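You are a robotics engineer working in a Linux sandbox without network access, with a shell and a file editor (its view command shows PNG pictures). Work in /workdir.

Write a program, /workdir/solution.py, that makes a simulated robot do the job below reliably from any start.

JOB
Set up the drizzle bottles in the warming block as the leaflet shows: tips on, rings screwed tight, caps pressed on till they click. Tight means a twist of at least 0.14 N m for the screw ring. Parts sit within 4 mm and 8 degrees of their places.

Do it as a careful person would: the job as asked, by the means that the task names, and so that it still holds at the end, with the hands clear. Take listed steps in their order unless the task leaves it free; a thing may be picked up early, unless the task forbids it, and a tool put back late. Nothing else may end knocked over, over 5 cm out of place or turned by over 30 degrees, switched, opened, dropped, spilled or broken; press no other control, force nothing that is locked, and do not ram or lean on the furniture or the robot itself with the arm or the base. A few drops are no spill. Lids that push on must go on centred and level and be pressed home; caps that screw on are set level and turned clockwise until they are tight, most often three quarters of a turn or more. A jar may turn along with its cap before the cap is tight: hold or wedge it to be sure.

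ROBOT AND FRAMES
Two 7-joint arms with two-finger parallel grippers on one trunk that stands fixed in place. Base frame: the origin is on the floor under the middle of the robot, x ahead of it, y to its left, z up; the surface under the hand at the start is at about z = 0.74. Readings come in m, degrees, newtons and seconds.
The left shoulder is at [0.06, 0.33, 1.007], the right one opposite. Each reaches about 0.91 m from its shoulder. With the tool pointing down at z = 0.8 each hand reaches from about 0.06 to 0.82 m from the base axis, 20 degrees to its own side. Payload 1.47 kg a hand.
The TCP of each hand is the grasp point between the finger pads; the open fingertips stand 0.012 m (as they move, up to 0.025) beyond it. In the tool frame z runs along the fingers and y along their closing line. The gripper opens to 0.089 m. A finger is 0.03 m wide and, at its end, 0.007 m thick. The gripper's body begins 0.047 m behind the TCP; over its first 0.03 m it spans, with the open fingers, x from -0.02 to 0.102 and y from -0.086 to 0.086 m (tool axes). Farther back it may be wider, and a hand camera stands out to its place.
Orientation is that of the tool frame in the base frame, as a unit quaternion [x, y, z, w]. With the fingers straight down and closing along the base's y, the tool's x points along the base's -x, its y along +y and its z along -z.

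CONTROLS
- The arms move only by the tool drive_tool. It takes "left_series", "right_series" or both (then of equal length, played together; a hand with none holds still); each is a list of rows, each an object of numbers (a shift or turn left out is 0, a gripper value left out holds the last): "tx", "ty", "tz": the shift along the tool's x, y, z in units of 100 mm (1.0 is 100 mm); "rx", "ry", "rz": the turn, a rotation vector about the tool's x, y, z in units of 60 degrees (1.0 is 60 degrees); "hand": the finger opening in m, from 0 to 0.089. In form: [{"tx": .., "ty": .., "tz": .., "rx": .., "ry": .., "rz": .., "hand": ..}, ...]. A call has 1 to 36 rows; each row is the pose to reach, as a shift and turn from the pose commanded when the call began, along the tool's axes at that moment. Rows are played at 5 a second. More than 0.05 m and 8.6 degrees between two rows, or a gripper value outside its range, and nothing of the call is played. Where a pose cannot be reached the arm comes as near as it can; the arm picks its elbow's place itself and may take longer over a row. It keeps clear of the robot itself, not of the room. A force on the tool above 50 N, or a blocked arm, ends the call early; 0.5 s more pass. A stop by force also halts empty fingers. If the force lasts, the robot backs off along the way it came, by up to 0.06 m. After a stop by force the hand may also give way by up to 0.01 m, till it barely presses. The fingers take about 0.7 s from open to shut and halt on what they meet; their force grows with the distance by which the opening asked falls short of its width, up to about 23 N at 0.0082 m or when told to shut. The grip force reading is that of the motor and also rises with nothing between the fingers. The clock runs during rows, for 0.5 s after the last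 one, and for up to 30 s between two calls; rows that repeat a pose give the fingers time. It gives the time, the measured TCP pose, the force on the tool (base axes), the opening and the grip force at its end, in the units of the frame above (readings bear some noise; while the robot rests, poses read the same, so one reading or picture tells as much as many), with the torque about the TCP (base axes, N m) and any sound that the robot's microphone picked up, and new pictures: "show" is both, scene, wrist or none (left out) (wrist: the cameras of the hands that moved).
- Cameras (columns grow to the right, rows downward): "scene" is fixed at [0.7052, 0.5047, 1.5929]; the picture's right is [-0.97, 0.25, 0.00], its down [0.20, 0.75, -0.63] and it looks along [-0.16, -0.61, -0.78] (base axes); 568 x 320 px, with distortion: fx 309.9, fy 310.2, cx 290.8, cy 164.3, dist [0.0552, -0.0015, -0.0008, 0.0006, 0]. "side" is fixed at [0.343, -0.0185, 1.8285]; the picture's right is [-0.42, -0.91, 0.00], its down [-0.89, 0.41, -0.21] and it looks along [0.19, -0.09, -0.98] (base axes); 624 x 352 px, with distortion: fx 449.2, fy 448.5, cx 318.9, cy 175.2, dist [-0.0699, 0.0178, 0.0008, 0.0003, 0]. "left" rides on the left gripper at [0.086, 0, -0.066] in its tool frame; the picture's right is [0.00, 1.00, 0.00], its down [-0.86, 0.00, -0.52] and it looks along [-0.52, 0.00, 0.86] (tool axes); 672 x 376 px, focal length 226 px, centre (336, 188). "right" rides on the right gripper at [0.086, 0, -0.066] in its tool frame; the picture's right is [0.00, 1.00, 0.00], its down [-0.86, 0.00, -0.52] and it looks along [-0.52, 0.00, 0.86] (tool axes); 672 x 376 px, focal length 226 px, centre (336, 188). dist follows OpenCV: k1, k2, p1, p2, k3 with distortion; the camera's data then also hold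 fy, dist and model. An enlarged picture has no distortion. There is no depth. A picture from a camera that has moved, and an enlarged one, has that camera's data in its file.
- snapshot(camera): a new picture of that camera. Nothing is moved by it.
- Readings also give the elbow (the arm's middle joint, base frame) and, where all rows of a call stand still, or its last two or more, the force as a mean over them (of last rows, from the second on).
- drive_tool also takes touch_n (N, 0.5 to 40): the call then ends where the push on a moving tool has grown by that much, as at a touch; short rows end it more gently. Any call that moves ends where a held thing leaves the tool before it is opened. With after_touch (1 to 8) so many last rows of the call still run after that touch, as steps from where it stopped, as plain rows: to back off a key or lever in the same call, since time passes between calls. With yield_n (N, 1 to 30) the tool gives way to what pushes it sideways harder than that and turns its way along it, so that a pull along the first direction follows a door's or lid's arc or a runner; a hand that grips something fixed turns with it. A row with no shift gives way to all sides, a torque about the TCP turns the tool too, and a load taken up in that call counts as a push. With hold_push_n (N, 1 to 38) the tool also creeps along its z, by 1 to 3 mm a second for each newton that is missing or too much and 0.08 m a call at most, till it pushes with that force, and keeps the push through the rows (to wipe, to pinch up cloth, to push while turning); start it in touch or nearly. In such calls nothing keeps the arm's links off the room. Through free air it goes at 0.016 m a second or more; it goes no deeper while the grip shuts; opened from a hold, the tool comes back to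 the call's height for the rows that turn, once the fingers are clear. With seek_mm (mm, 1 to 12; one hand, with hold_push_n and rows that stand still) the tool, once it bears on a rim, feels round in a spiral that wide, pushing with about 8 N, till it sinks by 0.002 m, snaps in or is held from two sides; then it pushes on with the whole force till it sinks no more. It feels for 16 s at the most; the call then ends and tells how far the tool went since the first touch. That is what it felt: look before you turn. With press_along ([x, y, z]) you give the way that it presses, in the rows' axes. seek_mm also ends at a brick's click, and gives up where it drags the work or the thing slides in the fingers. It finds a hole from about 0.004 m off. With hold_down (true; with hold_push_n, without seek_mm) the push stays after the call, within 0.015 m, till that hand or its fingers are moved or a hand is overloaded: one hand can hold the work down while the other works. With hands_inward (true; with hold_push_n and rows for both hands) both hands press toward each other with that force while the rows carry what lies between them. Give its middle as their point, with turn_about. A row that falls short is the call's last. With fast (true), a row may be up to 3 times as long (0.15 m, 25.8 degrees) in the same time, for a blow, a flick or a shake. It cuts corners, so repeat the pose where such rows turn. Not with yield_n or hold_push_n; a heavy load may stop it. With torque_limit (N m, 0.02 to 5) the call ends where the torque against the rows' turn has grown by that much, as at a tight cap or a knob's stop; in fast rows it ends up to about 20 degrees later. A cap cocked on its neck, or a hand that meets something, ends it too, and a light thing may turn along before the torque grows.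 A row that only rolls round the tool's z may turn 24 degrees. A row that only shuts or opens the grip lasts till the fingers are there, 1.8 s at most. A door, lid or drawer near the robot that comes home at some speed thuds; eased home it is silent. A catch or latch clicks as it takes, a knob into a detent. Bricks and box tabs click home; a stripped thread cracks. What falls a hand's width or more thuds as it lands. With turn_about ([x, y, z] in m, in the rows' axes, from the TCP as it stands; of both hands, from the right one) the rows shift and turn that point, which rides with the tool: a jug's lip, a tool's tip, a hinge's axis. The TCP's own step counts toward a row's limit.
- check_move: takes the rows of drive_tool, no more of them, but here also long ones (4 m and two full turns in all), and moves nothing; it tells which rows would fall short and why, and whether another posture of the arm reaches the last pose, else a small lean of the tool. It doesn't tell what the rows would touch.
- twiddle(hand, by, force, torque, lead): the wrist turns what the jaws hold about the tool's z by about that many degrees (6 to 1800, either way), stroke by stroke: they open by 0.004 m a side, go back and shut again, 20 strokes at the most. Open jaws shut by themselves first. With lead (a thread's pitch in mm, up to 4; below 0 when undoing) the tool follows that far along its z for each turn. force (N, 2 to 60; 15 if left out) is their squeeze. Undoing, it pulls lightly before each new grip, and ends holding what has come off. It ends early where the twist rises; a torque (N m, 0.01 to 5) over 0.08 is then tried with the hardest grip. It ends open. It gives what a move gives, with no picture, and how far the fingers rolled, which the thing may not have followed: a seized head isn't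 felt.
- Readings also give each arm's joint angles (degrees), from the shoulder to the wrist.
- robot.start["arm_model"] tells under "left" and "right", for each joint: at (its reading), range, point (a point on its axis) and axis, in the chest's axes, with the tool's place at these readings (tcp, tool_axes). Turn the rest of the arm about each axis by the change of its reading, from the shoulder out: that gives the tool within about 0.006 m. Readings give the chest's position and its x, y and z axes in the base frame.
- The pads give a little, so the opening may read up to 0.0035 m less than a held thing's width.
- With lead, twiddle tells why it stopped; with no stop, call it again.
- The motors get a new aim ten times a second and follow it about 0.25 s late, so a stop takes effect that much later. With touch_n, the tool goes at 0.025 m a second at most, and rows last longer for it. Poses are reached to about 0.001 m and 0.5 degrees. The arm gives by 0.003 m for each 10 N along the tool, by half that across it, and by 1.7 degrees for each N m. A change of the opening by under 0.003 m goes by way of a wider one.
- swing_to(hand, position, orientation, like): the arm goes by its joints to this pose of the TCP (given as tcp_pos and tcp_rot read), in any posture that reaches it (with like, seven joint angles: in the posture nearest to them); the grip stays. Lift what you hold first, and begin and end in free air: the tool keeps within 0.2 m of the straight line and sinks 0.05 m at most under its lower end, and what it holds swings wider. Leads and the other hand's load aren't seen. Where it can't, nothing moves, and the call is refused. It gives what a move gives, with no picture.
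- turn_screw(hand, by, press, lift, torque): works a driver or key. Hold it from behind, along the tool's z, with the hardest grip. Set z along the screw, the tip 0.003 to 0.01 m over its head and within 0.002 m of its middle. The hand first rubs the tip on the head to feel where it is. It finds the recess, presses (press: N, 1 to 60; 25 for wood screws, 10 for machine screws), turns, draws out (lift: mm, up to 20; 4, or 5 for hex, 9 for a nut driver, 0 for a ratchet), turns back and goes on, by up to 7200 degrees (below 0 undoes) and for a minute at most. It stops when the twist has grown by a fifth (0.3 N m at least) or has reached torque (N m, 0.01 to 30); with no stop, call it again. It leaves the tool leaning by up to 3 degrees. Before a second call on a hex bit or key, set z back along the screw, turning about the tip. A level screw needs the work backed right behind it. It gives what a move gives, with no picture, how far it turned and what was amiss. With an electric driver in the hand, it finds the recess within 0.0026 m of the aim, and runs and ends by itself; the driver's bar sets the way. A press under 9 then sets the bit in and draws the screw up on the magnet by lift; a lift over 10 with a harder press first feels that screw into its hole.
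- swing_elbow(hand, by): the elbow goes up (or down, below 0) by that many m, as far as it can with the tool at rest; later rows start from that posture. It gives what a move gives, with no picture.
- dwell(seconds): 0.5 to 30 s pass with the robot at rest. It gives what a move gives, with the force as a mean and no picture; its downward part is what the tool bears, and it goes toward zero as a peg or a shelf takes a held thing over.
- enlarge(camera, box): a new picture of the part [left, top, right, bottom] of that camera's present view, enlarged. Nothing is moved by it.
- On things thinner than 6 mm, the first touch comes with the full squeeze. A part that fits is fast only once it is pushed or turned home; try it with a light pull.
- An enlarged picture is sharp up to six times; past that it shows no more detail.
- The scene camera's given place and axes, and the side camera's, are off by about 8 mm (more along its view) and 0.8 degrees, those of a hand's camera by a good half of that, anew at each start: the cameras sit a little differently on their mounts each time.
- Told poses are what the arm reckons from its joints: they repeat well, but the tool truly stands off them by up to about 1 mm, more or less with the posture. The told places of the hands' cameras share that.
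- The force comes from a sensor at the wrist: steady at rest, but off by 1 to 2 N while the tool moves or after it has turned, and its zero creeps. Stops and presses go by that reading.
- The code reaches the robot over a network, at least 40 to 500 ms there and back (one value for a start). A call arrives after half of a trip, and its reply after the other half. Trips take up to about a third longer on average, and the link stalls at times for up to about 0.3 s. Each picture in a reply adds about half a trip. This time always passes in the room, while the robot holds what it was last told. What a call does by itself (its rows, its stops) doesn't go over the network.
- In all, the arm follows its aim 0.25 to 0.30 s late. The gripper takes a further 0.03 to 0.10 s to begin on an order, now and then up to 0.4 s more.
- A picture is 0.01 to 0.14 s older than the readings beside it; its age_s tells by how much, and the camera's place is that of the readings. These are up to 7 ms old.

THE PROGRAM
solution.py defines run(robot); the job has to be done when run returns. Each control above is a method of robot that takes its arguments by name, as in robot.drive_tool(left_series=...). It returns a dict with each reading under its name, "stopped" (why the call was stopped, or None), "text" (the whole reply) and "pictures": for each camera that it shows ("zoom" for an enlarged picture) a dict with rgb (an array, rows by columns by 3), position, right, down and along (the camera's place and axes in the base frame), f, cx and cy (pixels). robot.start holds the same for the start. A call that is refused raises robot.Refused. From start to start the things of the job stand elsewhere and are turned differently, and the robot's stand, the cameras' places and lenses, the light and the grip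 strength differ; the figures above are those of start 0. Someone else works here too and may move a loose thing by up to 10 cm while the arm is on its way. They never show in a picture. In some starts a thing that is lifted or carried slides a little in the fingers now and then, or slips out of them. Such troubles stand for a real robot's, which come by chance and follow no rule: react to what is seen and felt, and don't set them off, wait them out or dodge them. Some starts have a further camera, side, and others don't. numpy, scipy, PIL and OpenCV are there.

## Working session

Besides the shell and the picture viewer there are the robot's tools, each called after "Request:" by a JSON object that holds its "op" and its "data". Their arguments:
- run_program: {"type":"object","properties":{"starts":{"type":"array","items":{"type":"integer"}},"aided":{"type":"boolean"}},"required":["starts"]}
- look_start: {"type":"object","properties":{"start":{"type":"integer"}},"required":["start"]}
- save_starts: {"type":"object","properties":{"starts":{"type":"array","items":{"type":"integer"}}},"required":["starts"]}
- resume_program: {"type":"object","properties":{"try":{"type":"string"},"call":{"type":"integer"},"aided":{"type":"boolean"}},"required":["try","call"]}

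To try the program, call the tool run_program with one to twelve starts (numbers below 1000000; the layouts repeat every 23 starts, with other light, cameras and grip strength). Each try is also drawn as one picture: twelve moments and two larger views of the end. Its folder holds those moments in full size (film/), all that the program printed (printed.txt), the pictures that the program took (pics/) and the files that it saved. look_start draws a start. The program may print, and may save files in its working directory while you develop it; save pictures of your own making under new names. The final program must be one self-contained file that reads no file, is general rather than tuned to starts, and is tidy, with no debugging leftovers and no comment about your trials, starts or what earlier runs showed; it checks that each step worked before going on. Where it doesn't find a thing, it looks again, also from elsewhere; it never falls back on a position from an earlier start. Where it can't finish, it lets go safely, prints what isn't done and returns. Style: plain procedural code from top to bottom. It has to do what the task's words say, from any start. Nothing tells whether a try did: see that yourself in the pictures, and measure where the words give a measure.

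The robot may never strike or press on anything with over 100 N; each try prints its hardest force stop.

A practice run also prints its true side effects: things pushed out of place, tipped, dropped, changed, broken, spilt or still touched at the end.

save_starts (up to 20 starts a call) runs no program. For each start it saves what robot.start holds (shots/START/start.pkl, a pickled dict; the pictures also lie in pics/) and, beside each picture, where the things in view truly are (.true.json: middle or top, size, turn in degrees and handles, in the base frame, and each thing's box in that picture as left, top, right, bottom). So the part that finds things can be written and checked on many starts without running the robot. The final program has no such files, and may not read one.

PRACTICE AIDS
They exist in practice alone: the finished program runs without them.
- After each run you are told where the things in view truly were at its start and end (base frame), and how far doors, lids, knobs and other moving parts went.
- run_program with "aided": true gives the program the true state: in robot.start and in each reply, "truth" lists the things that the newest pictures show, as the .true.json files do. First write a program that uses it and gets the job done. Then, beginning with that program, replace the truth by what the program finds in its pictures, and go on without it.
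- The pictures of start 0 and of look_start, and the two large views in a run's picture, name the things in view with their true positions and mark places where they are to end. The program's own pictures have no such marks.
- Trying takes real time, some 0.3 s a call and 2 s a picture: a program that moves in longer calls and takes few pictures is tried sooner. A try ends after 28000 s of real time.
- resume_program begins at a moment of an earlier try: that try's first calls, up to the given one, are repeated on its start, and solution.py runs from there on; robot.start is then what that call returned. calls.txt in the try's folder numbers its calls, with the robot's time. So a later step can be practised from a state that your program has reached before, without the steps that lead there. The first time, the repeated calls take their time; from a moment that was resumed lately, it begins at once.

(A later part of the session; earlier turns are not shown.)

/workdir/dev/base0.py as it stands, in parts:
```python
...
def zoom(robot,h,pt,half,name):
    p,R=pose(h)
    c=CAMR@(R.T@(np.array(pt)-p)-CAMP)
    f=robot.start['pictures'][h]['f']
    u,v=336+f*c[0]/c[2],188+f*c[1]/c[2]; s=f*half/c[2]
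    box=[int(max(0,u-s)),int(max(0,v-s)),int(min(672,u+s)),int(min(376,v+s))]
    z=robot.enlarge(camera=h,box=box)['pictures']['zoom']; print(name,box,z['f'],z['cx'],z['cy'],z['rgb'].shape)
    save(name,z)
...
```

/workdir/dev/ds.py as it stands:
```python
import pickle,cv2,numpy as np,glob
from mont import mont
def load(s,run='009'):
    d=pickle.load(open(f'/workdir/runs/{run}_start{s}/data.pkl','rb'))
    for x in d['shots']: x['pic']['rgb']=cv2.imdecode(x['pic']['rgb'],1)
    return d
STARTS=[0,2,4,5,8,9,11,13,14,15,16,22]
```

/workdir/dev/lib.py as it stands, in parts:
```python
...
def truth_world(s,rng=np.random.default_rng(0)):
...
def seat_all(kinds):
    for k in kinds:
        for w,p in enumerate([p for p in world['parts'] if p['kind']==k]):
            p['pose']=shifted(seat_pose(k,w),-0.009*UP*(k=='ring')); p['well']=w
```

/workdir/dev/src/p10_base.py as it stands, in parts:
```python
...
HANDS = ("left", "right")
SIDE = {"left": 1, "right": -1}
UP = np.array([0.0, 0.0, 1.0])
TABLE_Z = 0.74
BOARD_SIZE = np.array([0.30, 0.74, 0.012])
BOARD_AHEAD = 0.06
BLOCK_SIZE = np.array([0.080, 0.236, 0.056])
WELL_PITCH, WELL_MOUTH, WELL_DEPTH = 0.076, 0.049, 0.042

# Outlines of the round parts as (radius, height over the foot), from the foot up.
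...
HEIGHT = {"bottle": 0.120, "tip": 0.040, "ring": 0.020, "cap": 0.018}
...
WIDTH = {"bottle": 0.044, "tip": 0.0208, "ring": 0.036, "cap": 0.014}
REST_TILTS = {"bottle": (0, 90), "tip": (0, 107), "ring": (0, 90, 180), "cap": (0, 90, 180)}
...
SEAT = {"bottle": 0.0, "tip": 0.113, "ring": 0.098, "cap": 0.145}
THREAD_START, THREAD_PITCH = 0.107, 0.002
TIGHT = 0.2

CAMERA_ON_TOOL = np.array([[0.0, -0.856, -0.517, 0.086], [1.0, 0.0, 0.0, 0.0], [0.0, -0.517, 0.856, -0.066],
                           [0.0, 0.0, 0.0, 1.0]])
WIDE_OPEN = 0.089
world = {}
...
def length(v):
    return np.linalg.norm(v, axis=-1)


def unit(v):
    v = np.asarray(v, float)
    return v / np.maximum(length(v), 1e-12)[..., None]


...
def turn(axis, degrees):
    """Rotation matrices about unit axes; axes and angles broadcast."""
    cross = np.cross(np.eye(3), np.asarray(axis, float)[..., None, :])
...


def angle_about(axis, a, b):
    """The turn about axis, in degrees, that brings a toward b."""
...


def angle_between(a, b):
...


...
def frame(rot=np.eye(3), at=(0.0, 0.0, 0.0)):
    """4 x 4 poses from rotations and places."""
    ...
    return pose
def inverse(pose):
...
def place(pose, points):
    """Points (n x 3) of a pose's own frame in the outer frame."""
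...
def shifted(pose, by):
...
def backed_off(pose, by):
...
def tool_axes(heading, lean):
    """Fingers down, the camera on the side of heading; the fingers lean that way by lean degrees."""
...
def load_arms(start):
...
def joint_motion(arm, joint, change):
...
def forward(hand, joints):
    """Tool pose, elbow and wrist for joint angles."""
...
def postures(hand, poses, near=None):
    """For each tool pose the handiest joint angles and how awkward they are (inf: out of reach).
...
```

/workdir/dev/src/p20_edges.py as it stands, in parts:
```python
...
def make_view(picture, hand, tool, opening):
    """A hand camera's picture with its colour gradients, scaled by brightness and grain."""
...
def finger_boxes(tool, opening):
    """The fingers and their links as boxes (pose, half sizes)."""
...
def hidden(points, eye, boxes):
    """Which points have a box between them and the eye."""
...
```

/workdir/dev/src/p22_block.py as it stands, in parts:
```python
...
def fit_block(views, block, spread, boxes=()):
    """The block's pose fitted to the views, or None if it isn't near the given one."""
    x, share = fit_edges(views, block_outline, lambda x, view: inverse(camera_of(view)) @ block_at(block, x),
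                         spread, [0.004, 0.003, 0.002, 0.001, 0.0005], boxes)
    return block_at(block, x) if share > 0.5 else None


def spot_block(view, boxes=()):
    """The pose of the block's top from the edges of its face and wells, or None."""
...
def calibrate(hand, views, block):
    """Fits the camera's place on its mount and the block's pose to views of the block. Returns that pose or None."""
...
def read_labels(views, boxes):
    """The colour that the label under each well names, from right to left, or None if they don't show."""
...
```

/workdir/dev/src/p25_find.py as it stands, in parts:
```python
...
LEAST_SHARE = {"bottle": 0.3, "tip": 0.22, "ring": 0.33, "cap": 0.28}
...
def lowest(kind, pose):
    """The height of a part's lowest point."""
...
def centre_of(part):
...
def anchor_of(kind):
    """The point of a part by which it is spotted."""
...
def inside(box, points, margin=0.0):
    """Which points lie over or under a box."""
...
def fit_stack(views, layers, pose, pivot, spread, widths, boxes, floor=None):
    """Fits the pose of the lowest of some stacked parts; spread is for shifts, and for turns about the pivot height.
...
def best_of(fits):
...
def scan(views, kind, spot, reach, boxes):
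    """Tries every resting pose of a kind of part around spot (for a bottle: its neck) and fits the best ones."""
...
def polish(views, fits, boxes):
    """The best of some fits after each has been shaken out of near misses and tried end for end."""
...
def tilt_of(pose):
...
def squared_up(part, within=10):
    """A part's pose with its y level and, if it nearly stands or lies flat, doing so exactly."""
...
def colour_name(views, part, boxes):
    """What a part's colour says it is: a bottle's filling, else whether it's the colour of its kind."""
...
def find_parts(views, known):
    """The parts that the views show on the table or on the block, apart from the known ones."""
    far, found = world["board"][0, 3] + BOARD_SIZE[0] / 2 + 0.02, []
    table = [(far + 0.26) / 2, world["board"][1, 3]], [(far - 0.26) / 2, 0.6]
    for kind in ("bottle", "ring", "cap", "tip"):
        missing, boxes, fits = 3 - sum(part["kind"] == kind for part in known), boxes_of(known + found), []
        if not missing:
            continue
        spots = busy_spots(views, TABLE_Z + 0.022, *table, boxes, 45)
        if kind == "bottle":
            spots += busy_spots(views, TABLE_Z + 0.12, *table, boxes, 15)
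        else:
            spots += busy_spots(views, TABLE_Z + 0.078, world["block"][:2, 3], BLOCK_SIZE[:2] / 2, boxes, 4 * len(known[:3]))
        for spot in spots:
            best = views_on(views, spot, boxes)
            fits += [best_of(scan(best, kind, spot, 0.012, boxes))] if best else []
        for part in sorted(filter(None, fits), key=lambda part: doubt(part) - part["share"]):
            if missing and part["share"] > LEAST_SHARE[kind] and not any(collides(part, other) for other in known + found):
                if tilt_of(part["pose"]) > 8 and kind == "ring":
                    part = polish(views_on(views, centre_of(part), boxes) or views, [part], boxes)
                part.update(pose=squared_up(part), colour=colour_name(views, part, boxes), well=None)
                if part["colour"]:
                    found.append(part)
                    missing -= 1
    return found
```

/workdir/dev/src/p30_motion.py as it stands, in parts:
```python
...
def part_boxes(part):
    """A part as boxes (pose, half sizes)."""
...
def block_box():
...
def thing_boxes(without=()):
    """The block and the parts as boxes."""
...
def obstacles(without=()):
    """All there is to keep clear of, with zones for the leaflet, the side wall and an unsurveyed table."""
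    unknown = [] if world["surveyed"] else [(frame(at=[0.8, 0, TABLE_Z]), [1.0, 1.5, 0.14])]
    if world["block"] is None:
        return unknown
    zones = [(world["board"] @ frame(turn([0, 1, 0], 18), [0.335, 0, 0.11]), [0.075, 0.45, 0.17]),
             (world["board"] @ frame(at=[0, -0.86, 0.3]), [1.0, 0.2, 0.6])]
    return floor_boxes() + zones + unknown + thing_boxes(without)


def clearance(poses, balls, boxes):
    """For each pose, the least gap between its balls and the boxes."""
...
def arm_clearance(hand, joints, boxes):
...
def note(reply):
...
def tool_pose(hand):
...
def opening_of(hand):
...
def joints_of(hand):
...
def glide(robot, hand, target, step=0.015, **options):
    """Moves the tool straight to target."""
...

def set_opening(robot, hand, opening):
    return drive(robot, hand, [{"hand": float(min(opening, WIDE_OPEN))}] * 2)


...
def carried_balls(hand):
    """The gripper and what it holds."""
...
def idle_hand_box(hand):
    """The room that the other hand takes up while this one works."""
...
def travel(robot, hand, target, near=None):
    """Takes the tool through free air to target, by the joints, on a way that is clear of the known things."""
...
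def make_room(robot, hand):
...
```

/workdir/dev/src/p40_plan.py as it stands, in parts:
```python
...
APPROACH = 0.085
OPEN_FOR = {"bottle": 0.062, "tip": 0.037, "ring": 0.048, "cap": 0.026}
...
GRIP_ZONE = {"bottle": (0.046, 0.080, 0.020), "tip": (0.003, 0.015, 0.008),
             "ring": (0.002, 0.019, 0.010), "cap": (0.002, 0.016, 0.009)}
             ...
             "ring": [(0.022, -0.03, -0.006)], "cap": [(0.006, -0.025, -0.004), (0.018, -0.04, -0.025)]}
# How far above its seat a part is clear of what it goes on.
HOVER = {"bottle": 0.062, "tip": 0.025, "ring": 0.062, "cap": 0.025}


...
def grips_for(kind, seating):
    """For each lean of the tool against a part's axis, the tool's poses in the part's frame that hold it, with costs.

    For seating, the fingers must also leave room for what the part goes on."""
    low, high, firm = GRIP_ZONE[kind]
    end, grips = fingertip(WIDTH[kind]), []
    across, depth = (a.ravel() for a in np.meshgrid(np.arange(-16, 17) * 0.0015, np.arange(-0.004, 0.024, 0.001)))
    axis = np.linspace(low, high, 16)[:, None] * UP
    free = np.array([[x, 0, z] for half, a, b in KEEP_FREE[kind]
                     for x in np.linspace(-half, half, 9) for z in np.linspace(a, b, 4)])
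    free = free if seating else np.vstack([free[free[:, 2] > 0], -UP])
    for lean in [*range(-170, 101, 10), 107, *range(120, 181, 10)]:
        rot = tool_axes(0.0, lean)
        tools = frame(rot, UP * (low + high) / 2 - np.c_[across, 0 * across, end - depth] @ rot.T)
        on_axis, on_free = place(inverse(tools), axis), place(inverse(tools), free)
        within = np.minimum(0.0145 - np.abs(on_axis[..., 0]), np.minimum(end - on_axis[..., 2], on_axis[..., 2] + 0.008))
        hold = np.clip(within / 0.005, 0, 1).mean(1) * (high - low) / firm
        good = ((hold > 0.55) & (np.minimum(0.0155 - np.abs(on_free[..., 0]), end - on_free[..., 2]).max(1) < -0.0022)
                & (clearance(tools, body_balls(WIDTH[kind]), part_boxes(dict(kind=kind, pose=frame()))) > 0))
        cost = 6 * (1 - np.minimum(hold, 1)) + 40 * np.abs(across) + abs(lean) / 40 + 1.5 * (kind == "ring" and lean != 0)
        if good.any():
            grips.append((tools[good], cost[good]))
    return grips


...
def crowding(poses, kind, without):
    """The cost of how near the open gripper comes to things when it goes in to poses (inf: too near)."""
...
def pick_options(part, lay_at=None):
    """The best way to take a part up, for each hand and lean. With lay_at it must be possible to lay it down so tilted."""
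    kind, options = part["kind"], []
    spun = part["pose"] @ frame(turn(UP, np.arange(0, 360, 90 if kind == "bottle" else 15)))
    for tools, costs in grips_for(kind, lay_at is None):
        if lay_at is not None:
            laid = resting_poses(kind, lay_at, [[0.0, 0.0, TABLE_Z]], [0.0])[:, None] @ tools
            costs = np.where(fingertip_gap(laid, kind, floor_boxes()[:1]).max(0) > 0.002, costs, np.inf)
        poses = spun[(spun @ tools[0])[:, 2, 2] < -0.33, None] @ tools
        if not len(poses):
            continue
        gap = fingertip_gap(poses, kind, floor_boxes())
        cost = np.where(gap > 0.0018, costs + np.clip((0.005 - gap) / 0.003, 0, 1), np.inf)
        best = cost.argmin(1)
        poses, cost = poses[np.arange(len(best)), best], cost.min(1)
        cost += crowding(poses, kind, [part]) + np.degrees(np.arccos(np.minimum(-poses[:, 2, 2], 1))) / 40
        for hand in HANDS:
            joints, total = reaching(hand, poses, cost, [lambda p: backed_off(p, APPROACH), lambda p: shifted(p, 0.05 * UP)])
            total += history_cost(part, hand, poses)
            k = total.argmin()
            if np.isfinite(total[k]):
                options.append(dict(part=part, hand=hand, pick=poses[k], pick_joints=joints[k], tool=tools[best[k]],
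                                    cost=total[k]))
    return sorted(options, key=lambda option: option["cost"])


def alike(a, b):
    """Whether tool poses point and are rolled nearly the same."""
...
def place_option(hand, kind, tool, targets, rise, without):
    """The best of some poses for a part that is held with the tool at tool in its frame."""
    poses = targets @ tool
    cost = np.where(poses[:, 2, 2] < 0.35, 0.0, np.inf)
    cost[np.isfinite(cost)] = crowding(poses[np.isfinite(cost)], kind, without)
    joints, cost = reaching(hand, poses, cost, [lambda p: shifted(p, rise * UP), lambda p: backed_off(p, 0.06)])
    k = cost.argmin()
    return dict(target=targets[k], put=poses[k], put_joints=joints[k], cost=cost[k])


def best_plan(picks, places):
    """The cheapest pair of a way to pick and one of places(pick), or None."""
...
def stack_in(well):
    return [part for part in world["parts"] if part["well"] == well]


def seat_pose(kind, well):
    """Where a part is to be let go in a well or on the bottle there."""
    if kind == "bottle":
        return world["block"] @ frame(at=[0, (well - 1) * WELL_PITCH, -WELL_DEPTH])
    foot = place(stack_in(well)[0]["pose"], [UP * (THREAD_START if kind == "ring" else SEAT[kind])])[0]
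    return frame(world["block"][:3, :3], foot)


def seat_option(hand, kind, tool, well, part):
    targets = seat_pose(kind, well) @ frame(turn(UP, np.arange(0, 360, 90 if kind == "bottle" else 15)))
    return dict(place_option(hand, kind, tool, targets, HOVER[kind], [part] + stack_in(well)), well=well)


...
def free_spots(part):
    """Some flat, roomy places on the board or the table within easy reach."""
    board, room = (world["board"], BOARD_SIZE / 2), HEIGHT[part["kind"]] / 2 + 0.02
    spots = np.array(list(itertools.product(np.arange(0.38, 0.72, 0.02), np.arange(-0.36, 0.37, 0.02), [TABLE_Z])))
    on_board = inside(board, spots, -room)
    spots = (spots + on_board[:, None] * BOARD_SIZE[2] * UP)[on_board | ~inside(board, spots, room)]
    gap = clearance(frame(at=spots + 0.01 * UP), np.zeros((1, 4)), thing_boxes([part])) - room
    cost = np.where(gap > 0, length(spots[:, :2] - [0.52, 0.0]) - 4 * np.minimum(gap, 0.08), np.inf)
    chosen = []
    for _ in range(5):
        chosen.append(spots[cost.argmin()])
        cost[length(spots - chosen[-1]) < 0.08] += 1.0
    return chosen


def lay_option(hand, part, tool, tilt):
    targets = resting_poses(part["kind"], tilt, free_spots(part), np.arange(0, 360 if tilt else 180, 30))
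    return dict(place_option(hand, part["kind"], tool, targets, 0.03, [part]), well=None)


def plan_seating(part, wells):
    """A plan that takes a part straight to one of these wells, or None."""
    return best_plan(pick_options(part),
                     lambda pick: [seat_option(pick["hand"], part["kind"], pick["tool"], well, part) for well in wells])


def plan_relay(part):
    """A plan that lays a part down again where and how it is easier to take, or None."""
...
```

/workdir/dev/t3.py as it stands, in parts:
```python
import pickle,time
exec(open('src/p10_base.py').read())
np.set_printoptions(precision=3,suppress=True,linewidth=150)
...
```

```bash
cd /workdir/dev; python - <<'EOF'
def sub(f,a,b):
    s=open(f).read(); assert s.count(a)==1,(f,a,s.count(a)); open(f,'w').write(s.replace(a,b))
f='src/p40_plan.py'
sub(f,'np.vstack([free[free[:, 2] > 0], -UP])','free[free[:, 2] > 0]')
sub(f,'''        good = ((hold > 0.55) & (np.minimum(0.0155 - np.abs(on_free[..., 0]), end - on_free[..., 2]).max(1) < -0.0022)
''','''        overlap = np.minimum(0.0155 - np.abs(on_free[..., 0]), end - on_free[..., 2]).max(1, initial=-1.0)
        good = ((hold > 0.55) & (overlap < -0.0022)
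''')
sub(f,'''    cost = np.where(gap > 0, length(spots[:, :2] - [0.52, 0.0]) - 4 * np.minimum(gap, 0.08), np.inf)
''','''    cost = length(spots[:, :2] - [0.52, 0.0]) - 4 * np.minimum(gap, 0.08)
    cost[(gap < 0) | inside(block_box(), spots, 0.08)] = np.inf
''')
sub(f,'''def seat_pose(kind, well):
    """Where a part is to be let go in a well or on the bottle there."""
    if kind == "bottle":
        return world["block"] @ frame(at=[0, (well - 1) * WELL_PITCH, -WELL_DEPTH])
''','''def well_floor(well):
    return world["block"] @ frame(at=[0, (well - 1) * WELL_PITCH, -WELL_DEPTH])


def seat_pose(kind, well):
    """Where a part is to be let go in a well or on the bottle there."""
    if kind == "bottle":
        return well_floor(well)
''')
s=open(f).read()
s+='''

def gets_boxed_in(part):
    """Whether a part stands so near the block that it would be hard to take with the bottles set up."""
    if not inside(block_box(), [centre_of(part)], 0.06)[0]:
        return False
    parts = world["parts"]
    world["parts"] = [dict(kind=kind, pose=shifted(well_floor(well), SEAT[kind] * UP)) for kind in SEAT for well in WELLS]
    options = pick_options(part)
    world["parts"] = parts
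    return not options or options[0]["cost"] > 6
'''
open(f,'w').write(s)
sub('src/p10_base.py','WELL_PITCH, WELL_MOUTH, WELL_DEPTH = 0.076, 0.049, 0.042\n','WELLS = range(3)\nWELL_PITCH, WELL_MOUTH, WELL_DEPTH = 0.076, 0.049, 0.042\n')
EOF
cat > t15.py <<'EOF'
from lib import *
rng=np.random.default_rng(int(sys.argv[1]))
def relay(p,r):
    txt=f" RELAY({r['hand'][0]} c{r['cost']:.1f} pick{angle_between(r['pick'][:3,2],-UP):.0f} put{angle_between(r['put'][:3,2],-UP):.0f} t{tilt_of(r['target']):.0f})"
    p['pose']=r['target']; z=lowest(p['kind'],p['pose']); p['pose']=squared_up(p,45); p['pose']=shifted(p['pose'],(z-0.001-lowest(p['kind'],p['pose']))*UP)
    return txt
for s in map(int,sys.argv[2:]):
    truth_world(s,rng); out=[]
    for p in world['parts']:
        if p['kind']!='bottle' and gets_boxed_in(p):
            r=plan_relay(p); out.append(f"boxed {p['kind']}"+(relay(p,r) if r else ' NO RELAY'))
    for k in SEAT:
        wells=[0,1,2]
        for p in sorted([p for p in world['parts'] if p['kind']==k],key=lambda p:-tilt_of(p['pose'])):
            t0=time.time(); w=wells if k!='bottle' else [wells[rng.integers(len(wells))]]
            pl=plan_seating(p,w); txt=f"{k} t{tilt_of(p['pose']):.0f}@{centre_of(p)[:2]}"; odd=pl is None
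            if pl is None:
                r=plan_relay(p)
                if r is None: txt+=' NO PLAN AT ALL'
                else: txt+=relay(p,r); pl=plan_seating(p,w)
            if pl is None: txt+=' FAIL'; well=w[0]
            else:
                well=pl['well']; beta=np.degrees(np.arctan2(pl['tool'][0,2],-pl['tool'][2,2])); odd|=pl['cost']>7
                txt+=f" {pl['hand'][0]} w{well} c{pl['cost']:.1f} pick{angle_between(pl['pick'][:3,2],-UP):.0f} b{beta:.0f} {time.time()-t0:.0f}s"
            p['pose']=seat_pose(k,well); p['well']=well; wells.remove(well)
            if k=='ring':
                c=min(seat_option(h,k,frame(tool_axes(0,0),0.03*UP),well,p)['cost'] for h in HANDS)
                if c>6: odd=True; txt+=f' SCREW{c:.1f}'
                p['pose']=shifted(p['pose'],-0.009*UP)
            if odd: out.append(txt)
    print('==',s,len(world['parts']),' | '.join(out),flush=True)
EOF
export OMP_NUM_THREADS=1 OPENBLAS_NUM_THREADS=1
python t15.py 1 $(seq 0 11) > a.txt 2>&1 & python t15.py 2 $(seq 12 22) > b.txt 2>&1; wait; cat a.txt b.txt
```

```text
== 0 12 
== 1 12 
== 2 12 
== 3 12 boxed cap RELAY(l c2.5 pick0 put0 t0)
== 4 12 boxed cap RELAY(l c3.8 pick0 put0 t0)
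== 5 12 cap t180@[ 0.49 -0.22] RELAY(r c5.5 pick0 put55 t125) l w2 c3.8 pick0 b-90 4s
== 6 12 
== 7 12 boxed cap RELAY(l c2.7 pick0 put0 t0)
== 8 12 tip t108@[0.54 0.11] l w2 c8.1 pick8 b100 0s | ring t0@[ 0.58 -0.16] r w0 c2.2 pick10 b10 1s SCREWinf | ring t0@[ 0.86 -0.23] r w1 c4.1 pick30 b30 1s SCREWinf | cap t92@[ 0.69 -0.3 ] RELAY(r c3.4 pick2 put0 t90) l w2 c3.9 pick0 b-90 2s
== 9 12 
== 10 12 
== 11 12 
== 12 12 boxed tip RELAY(r c0.7 pick0 put0 t0)
== 13 12 tip t107@[ 0.54 -0.27] r w0 c8.5 pick7 b100 0s | ring t0@[ 0.79 -0.04] r w2 c7.7 pick20 b20 1s SCREWinf | ring t0@[ 0.85 -0.15] r w0 c6.1 pick50 b50 1s SCREWinf
== 14 12 
== 15 12 
== 16 12 tip t107@[ 0.77 -0.37] r w0 c7.4 pick7 b100 0s
== 17 12 
== 18 12 boxed tip RELAY(l c3.8 pick0 put0 t0) | ring t0@[ 0.77 -0.28] r w0 c3.1 pick20 b20 1s SCREWinf
== 19 12 bottle t90@[0.65 0.46] RELAY(l c3.1 pick10 put80 t0) l w2 c0.1 pick0 b0 1s
== 20 12 
== 21 12 
== 22 12 ring t0@[ 0.76 -0.41] r w2 c2.5 pick10 b10 1s SCREWinf
```

```bash
cd /workdir/dev; export OMP_NUM_THREADS=1 OPENBLAS_NUM_THREADS=1; cat > t19.py <<'EOF'
from lib import *
np.set_printoptions(precision=3)
truth_world(8); arm=world['arms']['right']
q=np.tile(arm['at'],(200,1)).astype(float); q[:,3]=np.linspace(-3,100,200)
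_,e,w=forward('right',q); r=length(w-arm['point'][0]); print(r.max(),q[r.argmax(),3],[(round(float(a)),round(float(b),3)) for a,b in zip(q[::15,3],r[::15])])
print(arm['point'],arm['tool'][:3,3])
seen=set()
for s in range(23):
    truth_world(s); b=tuple(world['block'][:2,3].round(3))
    if b in seen: continue
    seen.add(b); row=[]
    for well in WELLS:
        best=[]
        for h in HANDS:
            arm=world['arms'][h]
            six=(frame(tool_axes(0,0),well_floor(well)[:3,3]+0.137*UP)@inverse(arm['tool']))@joint_motion(arm,6,np.arange(0,360,2.))
            best.append(length(place(six,[arm['point'][4]])[:,0]-arm['point'][0]).min())
        row.append(min(best))
    print(s,b,np.array(row))
EOF
python t19.py
```

```text
0.6488316881809226 22.879396984924625 [(-3, 0.632), (5, 0.641), (13, 0.646), (20, 0.649), (28, 0.648), (36, 0.645), (44, 0.638), (51, 0.629), (59, 0.617), (67, 0.602), (75, 0.584), (82, 0.564), (90, 0.541), (98, 0.516)]
[[ 0.06  -0.33   1.007]
 [ 0.06  -0.33   1.007]
 [-0.01  -0.465  1.257]
 [ 0.028 -0.439  1.282]
 [ 0.295 -0.223  1.354]
 [ 0.295 -0.223  1.354]
 [ 0.352 -0.172  1.257]] [ 0.352 -0.172  1.107]
0 (np.float64(0.565), np.float64(-0.02)) [0.501 0.536 0.519]
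1 (np.float64(0.615), np.float64(0.13)) [0.562 0.533 0.513]
2 (np.float64(0.565), np.float64(0.08)) [0.544 0.508 0.48 ]
3 (np.float64(0.615), np.float64(0.08)) [0.586 0.552 0.526]
4 (np.float64(0.615), np.float64(0.03)) [0.566 0.573 0.542]
8 (np.float64(0.665), np.float64(0.08)) [0.628 0.596 0.572]
12 (np.float64(0.565), np.float64(-0.07)) [0.483 0.512 0.543]
13 (np.float64(0.665), np.float64(-0.07)) [0.574 0.6   0.627]
22 (np.float64(0.615), np.float64(-0.07)) [0.528 0.556 0.585]
```

```bash
cd /workdir/dev; export OMP_NUM_THREADS=1 OPENBLAS_NUM_THREADS=1; cat > t19.py <<'EOF'
from lib import *
np.set_printoptions(precision=1)
for s,well,h in ((22,2,'left'),(8,0,'right'),(8,1,'left')):
    truth_world(s); seat_all(['bottle','tip','ring'])
    P=seat_pose('ring',well)@frame(turn(UP,np.arange(0,360,45)))@frame(tool_axes(0,0),0.03*UP)
    q,c=postures(h,P); print(s,'crowd',crowding(P,'ring',stack_in(well)),'cost',c,'up',postures(h,shifted(P,0.062*UP))[1],'gap',1e3*arm_clearance(h,q,obstacles()),1e3*arm_clearance(h,q,[idle_hand_box(h)]),q[0])
EOF
python t19.py
```

```text
22 crowd [1.1 0.  0.  0.  1.1 0.  0.  0. ] cost [0.  0.  0.  1.  0.3 0.  0.  0. ] up [0.1 0.1 0.1 1.1 0.5 0.1 0.1 0.1] gap [172.2 172.2 172.2 172.4 172.1 172.2 172.2 172.2] [319.9 319.9 319.9 306.7 333.1 319.9 319.9 319.9] [30.8 37.6 -0.7 74.5  0.5 67.9 30. ]
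8 crowd [1.1 0.  0.  0.  1.1 0.  0.  0. ] cost [1.1 1.1 1.1 1.1 1.6 2.1 1.1 1.1] up [inf inf inf inf inf inf inf inf] gap [172.1 172.1 172.1 172.1 172.1 172.2 172.2 172.2] [337.1 337.1 337.  337.  343.6 330.5 337.1 337.1] [27.2 52.4  3.6 49.5 -2.9 78.2 30. ]
8 crowd [1.1 0.  0.  0.  1.1 0.  0.  0. ] cost [0.  0.  0.  0.7 0.6 0.  0.  0. ] up [0.4 0.4 0.4 1.1 1.  0.4 0.4 0.4] gap [172.3 172.3 172.3 172.5 172.2 172.3 172.3 172.3] [402.  401.9 401.9 382.1 408.7 402.1 402.1 402. ] [17.8 40.7  7.2 69.6 -5.  69.9 25. ]
```

```bash
cd /workdir/dev; python - <<'EOF'
def sub(f,a,b):
    s=open(f).read(); assert s.count(a)==1,(f,a,s.count(a)); open(f,'w').write(s.replace(a,b))
f='src/p40_plan.py'
sub(f,'''    return [part for part in world["parts"] if part["well"] == well]''','''    """The parts at a well, from the bottle up."""
    return [part for kind in SEAT for part in world["parts"] if part["well"] == well and part["kind"] == kind]''')
sub(f,'''# How far above its seat a part is clear of what it goes on.
HOVER = {"bottle": 0.062, "tip": 0.025, "ring": 0.062, "cap": 0.025}
''','''# How far above its seat a part leaves the seat in view, and how far above it it may first touch something.
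HOVER = {"bottle": 0.08, "tip": 0.045, "ring": 0.075, "cap": 0.04}
ENTRY = {"bottle": WELL_DEPTH, "tip": 0.007, "ring": 0.016, "cap": 0.008}
''')
sub(f,'lambda p: backed_off(p, 0.06)])','lambda p: backed_off(p, rise)])')
sub(f,'''def seat_option(hand, kind, tool, well, part):
    targets''','''def seat_option(hand, part, tool, well, rise=None):
    kind = part["kind"]
    targets''')
sub(f,'targets, HOVER[kind], [part]','targets, rise or HOVER[kind], [part]')
sub(f,'''    return best_plan(pick_options(part),
                     lambda pick: [seat_option(pick["hand"], part["kind"], pick["tool"], well, part) for well in wells])''','''    return best_plan(pick_options(part), lambda pick: [seat_option(pick["hand"], part, pick["tool"], well) for well in wells])''')
sub(f,'np.arange(0, 360 if tilt else 180, 30))\n    return dict(place_option(hand, part["kind"], tool, targets, 0.03, [part]), well=None)','np.arange(0, 360 if tilt else 180, 30))\n    return dict(place_option(hand, part["kind"], tool, targets, 0.04, [part]), well=None)')
sub('t15.py',"seat_option(h,k,frame(tool_axes(0,0),0.03*UP),well,p)","seat_option(h,p,frame(tool_axes(0,0),0.03*UP),well,0.015)")
sub('t15.py',"odd|=pl['cost']>7","odd|=pl['cost']>5")
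EOF
cat > src/p45_look.py <<'EOF'


# ---------------------------------------------------------------------------------------------
# Looking
# ---------------------------------------------------------------------------------------------
def look(robot, hand, point, radius):
    """A view of what lies within radius of a point, enlarged."""
    tool, focal, size = tool_pose(hand), *world["lens"][hand]
    seen = place(inverse(tool @ CAMERA_ON_TOOL @ world["mount"][hand]), [point])[0]
    half = size / 2 * np.clip(focal * radius / seen[2] / (size[1] / 2), 1 / 6, 1)
    middle = np.clip(size / 2 + focal * seen[:2] / seen[2], half, size - half)
    reply = robot.enlarge(camera=hand, box=[round(edge) for edge in np.r_[middle - half, middle + half]])
    return make_view(reply["pictures"]["zoom"], hand, tool, opening_of(hand))


def held_boxes(hand, tool):
    part = world["held"].get(hand)
    return [] if part is None else part_boxes(dict(part, pose=tool @ part["grip"]))


def within_reach(hand, pose, pivot):
    """The pose, tilted about pivot toward the shoulder as far as it takes to reach it with ease, or None."""
    tilts = np.arange(0.0, 50.0, 5.0)
    across = unit(np.cross(pivot - world["arms"][hand]["point"][0], UP))
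    poses = frame(turn(across, tilts), pivot) @ shifted(pose, -pivot)
    cost = postures(hand, poses)[1] + tilts / 5
    cost[clearance(poses, carried_balls(hand), obstacles() + [idle_hand_box(hand)]) < 0.01] = np.inf
    return poses[cost.argmin()] if np.isfinite(cost.min()) else None


def look_from(robot, hand, point, heading, lean, distance, radius):
    """Takes the camera to that distance from a point and looks at it. Returns the view in a list, if there is one."""
    rot = tool_axes(heading, lean)
    sight = CAMERA_ON_TOOL[:3, :3] @ unit([0.0, -0.28, 1.0])
    pose = within_reach(hand, frame(rot, point - rot @ (distance * sight + CAMERA_ON_TOOL[:3, 3])), point)
    if pose is None:
        return []
    try:
        travel(robot, hand, pose)
    except robot.Refused:
        return []
    return [look(robot, hand, point, radius)]


def look_twice(robot, hand, point, radius, boxes):
    """Two views of a point from the best places beside the tool's present one; boxes are what may hide it."""
    shifts = np.array([[0, 35, 0], [0, -35, 0], [0, 20, -15], [0, -20, -15], [35, 0, -5], [-35, 0, -5], [0, 0, 0]]) / 1000
    poses = tool_pose(hand) @ frame(at=shifts)
    probes = point + 0.25 * radius * np.vstack([np.eye(3), -np.eye(3), [0, 0, 0]])
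    eyes = (poses @ CAMERA_ON_TOOL)[:, :3, 3]
    cost = np.array([4 * hidden(probes, eye, finger_boxes(pose, opening_of(hand)) + held_boxes(hand, pose) + boxes).mean()
                     for pose, eye in zip(poses, eyes)])
    gap = clearance(poses, carried_balls(hand), obstacles())
    cost[:-1] += np.where((gap < min(0.008, gap[-1])) | (postures(hand, poses, joints_of(hand))[1] > 12), np.inf, 0)[:-1]
    pairs = cost + cost[:, None] - angle_between(eyes - point, (eyes - point)[:, None]) / 15
    views = []
    for k in np.unravel_index(pairs.argmin(), pairs.shape):
        move(robot, hand, poses[k])
        views.append(dict(look(robot, hand, point, radius), blinds=held_boxes(hand, tool_pose(hand))))
    return views


def set_block(block):
    """Notes the block's pose; what stands in it goes along."""
    for part in world["parts"]:
        if part["well"] is not None:
            part["pose"] = block @ inverse(world["block"]) @ part["pose"]
    world["block"] = block
    world.setdefault("board", block @ frame(at=[BOARD_AHEAD, 0, -BLOCK_SIZE[2] - BOARD_SIZE[2] / 2]))


def find_block(robot, hand):
    """Finds the block and, by it, how the hand's camera sits on its mount. Returns the views taken."""
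    for x, y in ((0.6, 0.05), (0.68, 0.15), (0.52, -0.08)):
        views = look_from(robot, hand, np.array([x, SIDE[hand] * y, TABLE_Z]), 0.0, 17.0, 0.44, 0.23)
        block = spot_block(views[0]) if views else None
        block = world["block"] if block is None else block
        if block is None:
            continue
        if hand not in world["calibrated"]:
            world["block"] = block
            toward = angle_about(UP, np.eye(3)[0], block[:3, 3] - world["arms"][hand]["point"][0])
            for heading, lean in ((115, 0), (0, 0), (0, 45), (-115, 0)):
                views += look_from(robot, hand, block[:3, 3] + [0, 0.03 * SIDE[hand], 0], toward + heading, lean, 0.26, 0.135)
            block = calibrate(hand, views, block)
        if block is not None:
            world["calibrated"].add(hand)
            set_block(block)
            return views
    raise RuntimeError("the warming block wasn't found")


def survey(robot):
    """Looks the table over from above with both hand cameras and lists the loose parts anew."""
    world.update(surveyed=False, parts=[part for part in world["parts"] if part["well"] is not None])
    views, (ahead, aside) = [], world["dice"].uniform(-0.05, 0.05, 2) * (world["labels"] is not None)
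    for hand in HANDS:
        make_room(robot, hand)
        set_opening(robot, hand, WIDE_OPEN)
        views += find_block(robot, hand)
        far, middle = world["block"][0, 3] + 0.09, world["board"][1, 3]
        for x, y in ((far, 0.06), (far, 0.36), (0.43, 0.36), (0.43, 0.06)):
            point = np.array([x + ahead, middle + SIDE[hand] * (y + aside), TABLE_Z])
            views += look_from(robot, hand, point, 0.0, 17.0, 0.44, 0.23)
    world["parts"] += find_parts(views, world["parts"])
    world["labels"] = world["labels"] or read_labels(views, thing_boxes()[1:])
    world["surveyed"] = world["labels"] is not None


def look_closely(robot, hand, part):
    """Measures a loose part anew from where the hand is poised to take it."""
    kind, boxes = part["kind"], thing_boxes([part])
    views = look_twice(robot, hand, centre_of(part), HEIGHT[kind] / 2 + 0.03, boxes)
    fits = sorted(scan(views, kind, place(part["pose"], [anchor_of(kind)])[0], 0.02, boxes), key=lambda fit: -fit["share"])
    fit = polish(views, fits[:2], boxes) if fits else None
    if fit is not None and fit["share"] > LEAST_SHARE[kind]:
        fit["pose"] = squared_up(fit)
        colour = colour_name(views, fit, boxes)
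        if colour:
            part.update(pose=fit["pose"], colour=part["colour"] if colour == "unknown" else colour)
            return
    world["mirages"].append((kind, centre_of(part)))
    world["surveyed"] = False
    raise RuntimeError(f"a {kind} isn't where it was seen")


def fit_near(views, layers, pose, pivot, spread, boxes):
    """The best of several fits of stacked parts that start from around a pose."""
    starts = np.vstack([np.zeros(3), np.diag(spread[:3]), -np.diag(spread[:3])])
    return best_of([fit_stack(views, layers, shifted(pose, start), pivot, spread,
                              [0.001, 0.0007, 0.0005, 0.0003, 0.0002], boxes) for start in starts])


def other_boxes(well):
    return thing_boxes(stack_in(well))


def find_seat(robot, hand, well):
    """Measures the well, or what stands in it, from where the hand hovers over it."""
    stack = stack_in(well)
    if not stack:
        mouth = well_floor(well)[:3, 3] + WELL_DEPTH * UP
        block = fit_block(look_twice(robot, hand, mouth, 0.09, []), world["block"], [0.004, 0.004, 0.001, 1.0],
                          thing_boxes()[1:])
        if block is not None:
            set_block(block)
        return block is not None
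    bottle, top = stack[0], SEAT[stack[-1]["kind"]] + HEIGHT[stack[-1]["kind"]] / 2 * (len(stack) > 1)
    top = max(top, HEIGHT["bottle"])
    views = look_twice(robot, hand, place(bottle["pose"], [top * UP])[0], 0.04, other_boxes(well))
    fit = fit_near(views, {part["kind"]: SEAT[part["kind"]] for part in stack}, bottle["pose"], top,
                   [0.002, 0.002, 0.001, 1, 1, 3], other_boxes(well))
    if fit["share"] < 0.2:
        return False
    for part in stack:
        part["pose"] = shifted(fit["pose"], SEAT[part["kind"]] * fit["pose"][:3, 2])
    return True


def find_grip(robot, hand):
    """Measures how the held part sits in the fingers."""
    part, tool = world["held"][hand], tool_pose(hand)
    kind, part["pose"] = part["kind"], tool @ part["grip"]
    view = look(robot, hand, centre_of(part), HEIGHT[kind] / 2 + 0.02)
    fit = fit_near([view], {kind: 0.0}, part["pose"], sum(GRIP_ZONE[kind][:2]) / 2, [0.0012, 0.0012, 0.003, 2, 2, 1], [])
    if fit["share"] > 0.2:
        part["grip"] = inverse(tool) @ fit["pose"]


def inspect(robot, hand, part):
    """Measures a seated part from where the hand is. Returns how far it stands over its noted place, or None if it's gone."""
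    kind, boxes = part["kind"], other_boxes(part["well"])
    views = look_twice(robot, hand, place(part["pose"], [anchor_of(kind)])[0], 0.04, boxes)
    fit = fit_near(views, {kind: 0.0}, part["pose"], anchor_of(kind)[2], [0.002, 0.002, 0.004, 3, 3, 3], boxes)
    if fit["share"] < 0.2:
        return None
    offset = place(fit["pose"], [anchor_of(kind)])[0] - place(part["pose"], [anchor_of(kind)])[0]
    part["pose"] = shifted(part["pose"], offset * [1, 1, 0])
    return offset[2]
EOF
cat > src/p50_job.py <<'EOF'


# ---------------------------------------------------------------------------------------------
# Handling one part
# ---------------------------------------------------------------------------------------------
def forget(part):
    world["parts"] = [other for other in world["parts"] if other is not part]


def holds(hand, kind):
    return -0.0035 < opening_of(hand) - WIDTH[kind] < 0.002


def open_wells(part):
    """The wells that a part may go to, if it's the turn of its kind."""
    level = list(SEAT).index(part["kind"])
    if level != min(len(stack_in(well)) for well in WELLS):
        return []
    return [well for well in WELLS
            if len(stack_in(well)) == level and (level > 0 or part["colour"] in (world["labels"][well], "unknown"))]


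def plan_for(part):
    """A plan to seat a part or, failing that, to lay it where it can be taken better."""
    return (plan_seating(part, open_wells(part)) if open_wells(part) else None) or plan_relay(part)


def feel_toward(robot, hand, target, step, force=4.0):
    """Moves toward target till the tool touches something. Returns the reply and how far it stayed short."""
    way = unit(target[:3, 3] - tool_pose(hand)[:3, 3])
    reply = glide(robot, hand, target, step, touch_n=force)
    return reply, (target[:3, 3] - tool_pose(hand)[:3, 3]) @ way


def let_go(robot, hand, kind, back):
    set_opening(robot, hand, OPEN_FOR[kind])
    world["held"].pop(hand, None)
    glide(robot, hand, backed_off(tool_pose(hand), back))


def poise(robot, part, plan):
    """Takes a hand to a part and plans anew from a close look, till the plan stands. Returns that plan."""
    for looks in range(4):
        hand, ready = plan["hand"], backed_off(plan["pick"], APPROACH)
        if looks and alike(ready, tool_pose(hand)) and length(ready[:3, 3] - tool_pose(hand)[:3, 3]) < 0.08:
            move(robot, hand, ready)
            return plan
        make_room(robot, hand)
        set_opening(robot, hand, OPEN_FOR[part["kind"]])
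        travel(robot, hand, ready, plan["pick_joints"])
        look_closely(robot, hand, part)
        plan = plan_for(part)
        if plan is None:
            break
    raise RuntimeError(f"no grasp suits a {part['kind']}")


def take_up(robot, part, plan):
    """Grasps a loose part and lifts it."""
    part["tries"] += 1
    plan = poise(robot, part, plan)
    kind, hand, pick = part["kind"], plan["hand"], plan["pick"]
    _, short = feel_toward(robot, hand, backed_off(pick, 0.012), 0.015)
    if short < 0.003:
        reply, short = feel_toward(robot, hand, pick, 0.002)
        if short < 0.004:
            if reply["stopped"]:
                glide(robot, hand, backed_off(tool_pose(hand), 0.0015))
            set_opening(robot, hand, 0.0)
            if holds(hand, kind):
                part.update(grip=inverse(tool_pose(hand)) @ pick @ inverse(plan["tool"]), tries=0,
                            lay_at=None if plan["well"] is not None else round(tilt_of(plan["target"])))
                world["held"][hand] = part
                forget(part)
                move(robot, hand, shifted(tool_pose(hand), 0.05 * UP))
                return
    world["failed"].append((hand, pick))
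    let_go(robot, hand, kind, APPROACH - 0.01)
    raise RuntimeError(f"a {kind} wasn't grasped")


def lay_down(robot, hand):
    """Puts the held part down on a free spot."""
    part = world["held"][hand]
    kind, tool = part["kind"], inverse(part["grip"])
    tilts = ([] if part["lay_at"] is None else [part["lay_at"]]) + list(REST_TILTS[kind]) + [125]
    option = next((option for option in (lay_option(hand, part, tool, tilt) for tilt in tilts)
                   if np.isfinite(option["cost"])), None)
    if option is None:
        spot = frame(tool_pose(hand)[:3, :3], free_spots(part)[0])
        option = dict(put=within_reach(hand, shifted(spot, 0.1 * UP), spot[:3, 3]), put_joints=None)
    travel(robot, hand, shifted(option["put"], 0.04 * UP), option["put_joints"])
    _, short = feel_toward(robot, hand, shifted(option["put"], 0.008 * UP), 0.015)
    if short < 0.002:
        feel_toward(robot, hand, shifted(option["put"], (-0.006 if "target" in option else -0.1) * UP), 0.002, 3.0)
    part["pose"] = tool_pose(hand) @ part["grip"]
    part.update(pose=squared_up(part, 45), tries=0)
    world["parts"].append(part)
    let_go(robot, hand, kind, 0.05)


def press_cap(robot, hand, put, heard):
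    """Presses a cap that has found the nozzle till it clicks. Returns whether it did."""
    for force in (8.0, 16.0, 25.0):
        if "snap" not in heard:
            heard = feel_toward(robot, hand, shifted(put, -0.012 * UP), 0.0015, force)[0].get("heard") or ""
    return "snap" in heard


def seat(robot, hand, option):
    """Lowers the held part into a well or onto the bottle there and lets go once it's home."""
    part, well = world["held"][hand], option["well"]
    kind = part["kind"]
    part["tries"] += 1
    travel(robot, hand, shifted(option["put"], HOVER[kind] * UP), option["put_joints"])
    if not find_seat(robot, hand, well):
        world["doubtful"].add(well)
        raise RuntimeError(f"the seat for a {kind} doesn't look as it should")
    find_grip(robot, hand)
    target = frame(option["target"][:3, :3], seat_pose(kind, well)[:3, 3])
    put = target @ inverse(part["grip"])
    if not np.isfinite(place_option(hand, kind, inverse(part["grip"]), target[None], 0.02, stack_in(well))["cost"]):
        raise RuntimeError(f"a {kind} has shifted in the fingers")
    move(robot, hand, shifted(put, HOVER[kind] * UP))
    reply, short = feel_toward(robot, hand, shifted(put, (ENTRY[kind] + 0.005) * UP), 0.015)
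    if short < 0.002:
        move(robot, hand, shifted(put, (ENTRY[kind] + 0.003) * UP))
        reply, _ = feel_toward(robot, hand, shifted(put, -0.006 * UP), 0.002)
    home = holds(hand, kind) and tool_pose(hand)[2, 3] - put[2, 3] < 0.0035
    if home and kind == "cap":
        home = press_cap(robot, hand, put, reply.get("heard") or "")
    if not home:
        glide(robot, hand, shifted(put, HOVER[kind] * UP))
        raise RuntimeError(f"a {kind} didn't go home")
    part.update(pose=target, well=well, fast=kind != "ring", tries=0)
    world["parts"].append(part)
    let_go(robot, hand, kind, 0.07)
    if inspect(robot, hand, part) is None:
        world["doubtful"].add(well)


def deliver(robot, hand):
    """Seats the held part if that can be done, else puts it down."""
    part = world["held"][hand]
    wells = open_wells(part) if part["lay_at"] is None and part["tries"] < 4 and not world["doubtful"] else []
    option = min((seat_option(hand, part, inverse(part["grip"]), well) for well in wells),
                 key=lambda option: option["cost"], default=None)
    if option is not None and np.isfinite(option["cost"]):
        seat(robot, hand, option)
    else:
        lay_down(robot, hand)


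def poise_over(robot, part):
    """Takes the handier hand over a seated part. Returns the hand and the tool's axes for gripping it from above."""
    upright = frame(tool_axes(0.0, 0.0), RING_GRIP * UP)
    options = {hand: seat_option(hand, dict(kind="ring"), upright, part["well"], 0.015) for hand in HANDS}
    hand = min(HANDS, key=lambda hand: options[hand]["cost"])
    make_room(robot, hand)
    set_opening(robot, hand, OPEN_FOR["ring"])
    ready = within_reach(hand, backed_off(options[hand]["put"], 0.075), centre_of(part))
    if ready is None:
        raise RuntimeError("a well is out of reach")
    travel(robot, hand, ready, options[hand]["put_joints"])
    return hand, options[hand]["put"][:3, :3]


def tighten(robot, ring):
    """Screws a ring that sits on its thread down till it's tight."""
    hand, axes = poise_over(robot, ring)
    ready, over = tool_pose(hand), inspect(robot, hand, ring)
    if over is None:
        world["doubtful"].add(ring["well"])
        raise RuntimeError("a ring isn't on its bottle")
    grasp = frame(axes, ring["pose"][:3, 3] + RING_GRIP * UP)
    move(robot, hand, ready)
    if (feel_toward(robot, hand, backed_off(grasp, 0.025), 0.015)[1] > 0.003
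            or feel_toward(robot, hand, grasp, 0.003)[1] > 0.003):
        glide(robot, hand, ready)
        raise RuntimeError("the fingers didn't get round a ring")
    stopped = None
    for _ in range(4):
        stopped = stopped or note(robot.twiddle(hand=hand, by=800, force=20, torque=TIGHT, lead=1000 * THREAD_PITCH))["stopped"]
    glide(robot, hand, backed_off(tool_pose(hand), 0.03))
    travel(robot, hand, ready)
    ring["pose"] = shifted(ring["pose"], (stack_in(ring["well"])[0]["pose"][2, 3] + SEAT["ring"] - ring["pose"][2, 3]) * UP)
    over = inspect(robot, hand, ring)
    ring["fast"] = "torque asked for" in (stopped or "") and over is not None and abs(over) < 0.003
    if not ring["fast"]:
        ring["pose"] = shifted(ring["pose"], np.clip(over or 0.0, 0.0, THREAD_START - SEAT["ring"]) * UP)
        raise RuntimeError("a ring isn't tight yet")


def review(robot, well):
    """Looks at what stands in a well and strikes the topmost part off if it isn't there."""
    stack = stack_in(well)
    if stack:
        hand, _ = poise_over(robot, stack[-1])
        if inspect(robot, hand, stack[-1]) is None:
            forget(stack[-1])
            world["surveyed"] = False
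            return
    world["doubtful"].discard(well)


# ---------------------------------------------------------------------------------------------
# The job
# ---------------------------------------------------------------------------------------------
def steps_left():
    done = {(part["kind"], part["well"]) for part in world["parts"] if part["well"] is not None and part["fast"]}
    return [(kind, well) for kind in SEAT for well in WELLS if (kind, well) not in done]


def fetch_next(robot):
    """Takes up the part whose turn it is, but first any that the set-up bottles would box in."""
    loose = sorted((part for part in world["parts"] if part["well"] is None), key=lambda part: (part["tries"], -tilt_of(part["pose"])))
    due = [part for part in loose if open_wells(part)]
    boxed_in = (part for part in loose if part["kind"] != "bottle" and not open_wells(part) and gets_boxed_in(part))
    in_the_way = (part for part in loose for other in due if 0 < length(centre_of(part) - centre_of(other)) < 0.09)
    for part, plan in itertools.chain(((part, plan_relay(part)) for part in boxed_in if part["tries"] < 2),
                                      ((part, plan_seating(part, open_wells(part))) for part in due),
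                                      ((part, plan_relay(part)) for part in itertools.chain(due, in_the_way))):
        if plan is not None:
            return take_up(robot, part, plan)
    world["surveyed"] = False
    raise RuntimeError(f"no {steps_left()[0][0]} is at hand")


def next_step(robot):
    slack = [part for part in world["parts"] if part["well"] is not None and not part["fast"]]
    if world["held"]:
        deliver(robot, next(iter(world["held"])))
    elif not world["surveyed"]:
        survey(robot)
    elif world["doubtful"]:
        review(robot, min(world["doubtful"]))
    elif slack:
        tighten(robot, slack[0])
    else:
        fetch_next(robot)


def take_stock(robot):
    """After a setback: notes whether a held part has been lost."""
    note(robot.dwell(seconds=1.0))
    for hand, part in list(world["held"].items()):
        if not holds(hand, part["kind"]):
            del world["held"][hand]
            world["surveyed"] = False


def begin(robot):
    world.clear()
    world.update(parts=[], held={}, failed=[], mirages=[], doubtful=set(), calibrated=set(), surveyed=False, block=None,
                 labels=None, mount={hand: frame() for hand in HANDS}, dice=np.random.default_rng(0))
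    pictures = note(robot.start)["pictures"]
    world["lens"] = {hand: (pictures[hand]["f"], np.array(pictures[hand]["rgb"].shape[1::-1], float)) for hand in HANDS}
    load_arms(robot.start)


def finish(robot):
    """Puts down what is held and takes the hands clear."""
    for action in [functools.partial(lay_down, robot, hand) for hand in world["held"]] + [functools.partial(rest, robot)] * 2:
        try:
            action()
        except (RuntimeError, robot.Refused) as trouble:
            print(trouble)
    left = [f"{kind} at well {well + 1}" for kind, well in steps_left()]
    print("Not done (wells count from the right): " + ", ".join(left) if left else "All three bottles are set up.")


def run(robot):
    begin(robot)
    setbacks = 0
    for _ in range(MOST_STEPS):
        if setbacks > MOST_SETBACKS or not (steps_left() or world["doubtful"]):
            break
        try:
            next_step(robot)
        except (RuntimeError, robot.Refused) as trouble:
            print("Setback:", trouble)
            setbacks += 1
            take_stock(robot)
    finish(robot)
EOF
python - <<'EOF'
def sub(f,a,b):
    s=open(f).read(); assert s.count(a)==1,(f,a,s.count(a)); open(f,'w').write(s.replace(a,b))
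sub('src/p10_base.py','TIGHT = 0.2\n','RING_GRIP = 0.031\nTIGHT = 0.2\nMOST_STEPS, MOST_SETBACKS = 120, 25\n')
sub('src/p30_motion.py','def set_opening(','''def move(robot, hand, target):
    """Moves the tool straight to target through what should be free air."""
    stopped = glide(robot, hand, target)["stopped"]
    if stopped and length(target[:3, 3] - tool_pose(hand)[:3, 3]) > 0.003:
        raise RuntimeError(f"the {hand} arm stopped on its way: {stopped}")


def set_opening(''')
sub('src/p25_find.py','colour=colour_name(views, part, boxes), well=None)','colour=colour_name(views, part, boxes), well=None, tries=0)')
sub('src/p22_block.py','if share > 0.5 else None','if share > 0.35 else None')
sub('src/p30_motion.py','''    if world["block"] is None:
        return unknown''','''    if "board" not in world:
        return unknown''')
EOF
export OMP_NUM_THREADS=1 OPENBLAS_NUM_THREADS=1
python t15.py 1 $(seq 0 11) > a.txt 2>&1 & python t15.py 2 $(seq 12 22) > b.txt 2>&1; wait; cat a.txt b.txt | grep -v "12 $"
```

```text
== 2 12 tip t107@[ 0.43 -0.04] r w2 c6.8 pick7 b100 1s
== 3 12 boxed cap RELAY(l c2.5 pick0 put0 t0)
== 4 12 boxed cap RELAY(l c3.8 pick0 put0 t0)
== 5 12 ring t0@[0.79 0.06] l w2 c5.3 pick30 b-30 1s | cap t180@[ 0.49 -0.22] RELAY(r c5.4 pick0 put55 t125) l w2 c3.8 pick0 b-90 4s
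== 7 12 boxed cap RELAY(l c2.7 pick0 put0 t0)
== 8 12 tip t108@[0.54 0.11] l w0 c8.2 pick8 b100 0s | cap t92@[ 0.69 -0.3 ] RELAY(r c3.4 pick2 put0 t90) r w0 c3.7 pick0 b-90 2s
== 9 12 bottle t90@[0.37 0.17] l w1 c5.8 pick20 b-70 0s
== 11 12 bottle t90@[0.4  0.25] r w0 c5.6 pick0 b90 0s | ring t90@[ 0.46 -0.27] l w2 c5.2 pick15 b90 0s
== 12 12 boxed tip RELAY(r c0.7 pick0 put0 t0)
== 13 12 bottle t0@[0.84 0.12] l w0 c6.3 pick40 b40 0s | tip t107@[ 0.54 -0.27] r w2 c8.5 pick7 b100 0s | ring t0@[ 0.79 -0.04] r w2 c7.7 pick20 b20 1s | ring t0@[ 0.85 -0.15] r w1 c6.7 pick30 b30 1s
== 16 12 tip t107@[ 0.77 -0.37] r w0 c7.3 pick7 b100 0s | ring t0@[ 0.72 -0.04] r w2 c5.1 pick10 b10 1s
== 18 12 boxed tip RELAY(l c3.8 pick0 put0 t0)
== 19 12 bottle t90@[0.65 0.46] RELAY(l c3.1 pick10 put80 t0) l w2 c0.1 pick0 b0 1s
== 21 12 ring t0@[0.77 0.06] l w1 c5.1 pick20 b20 1s
```

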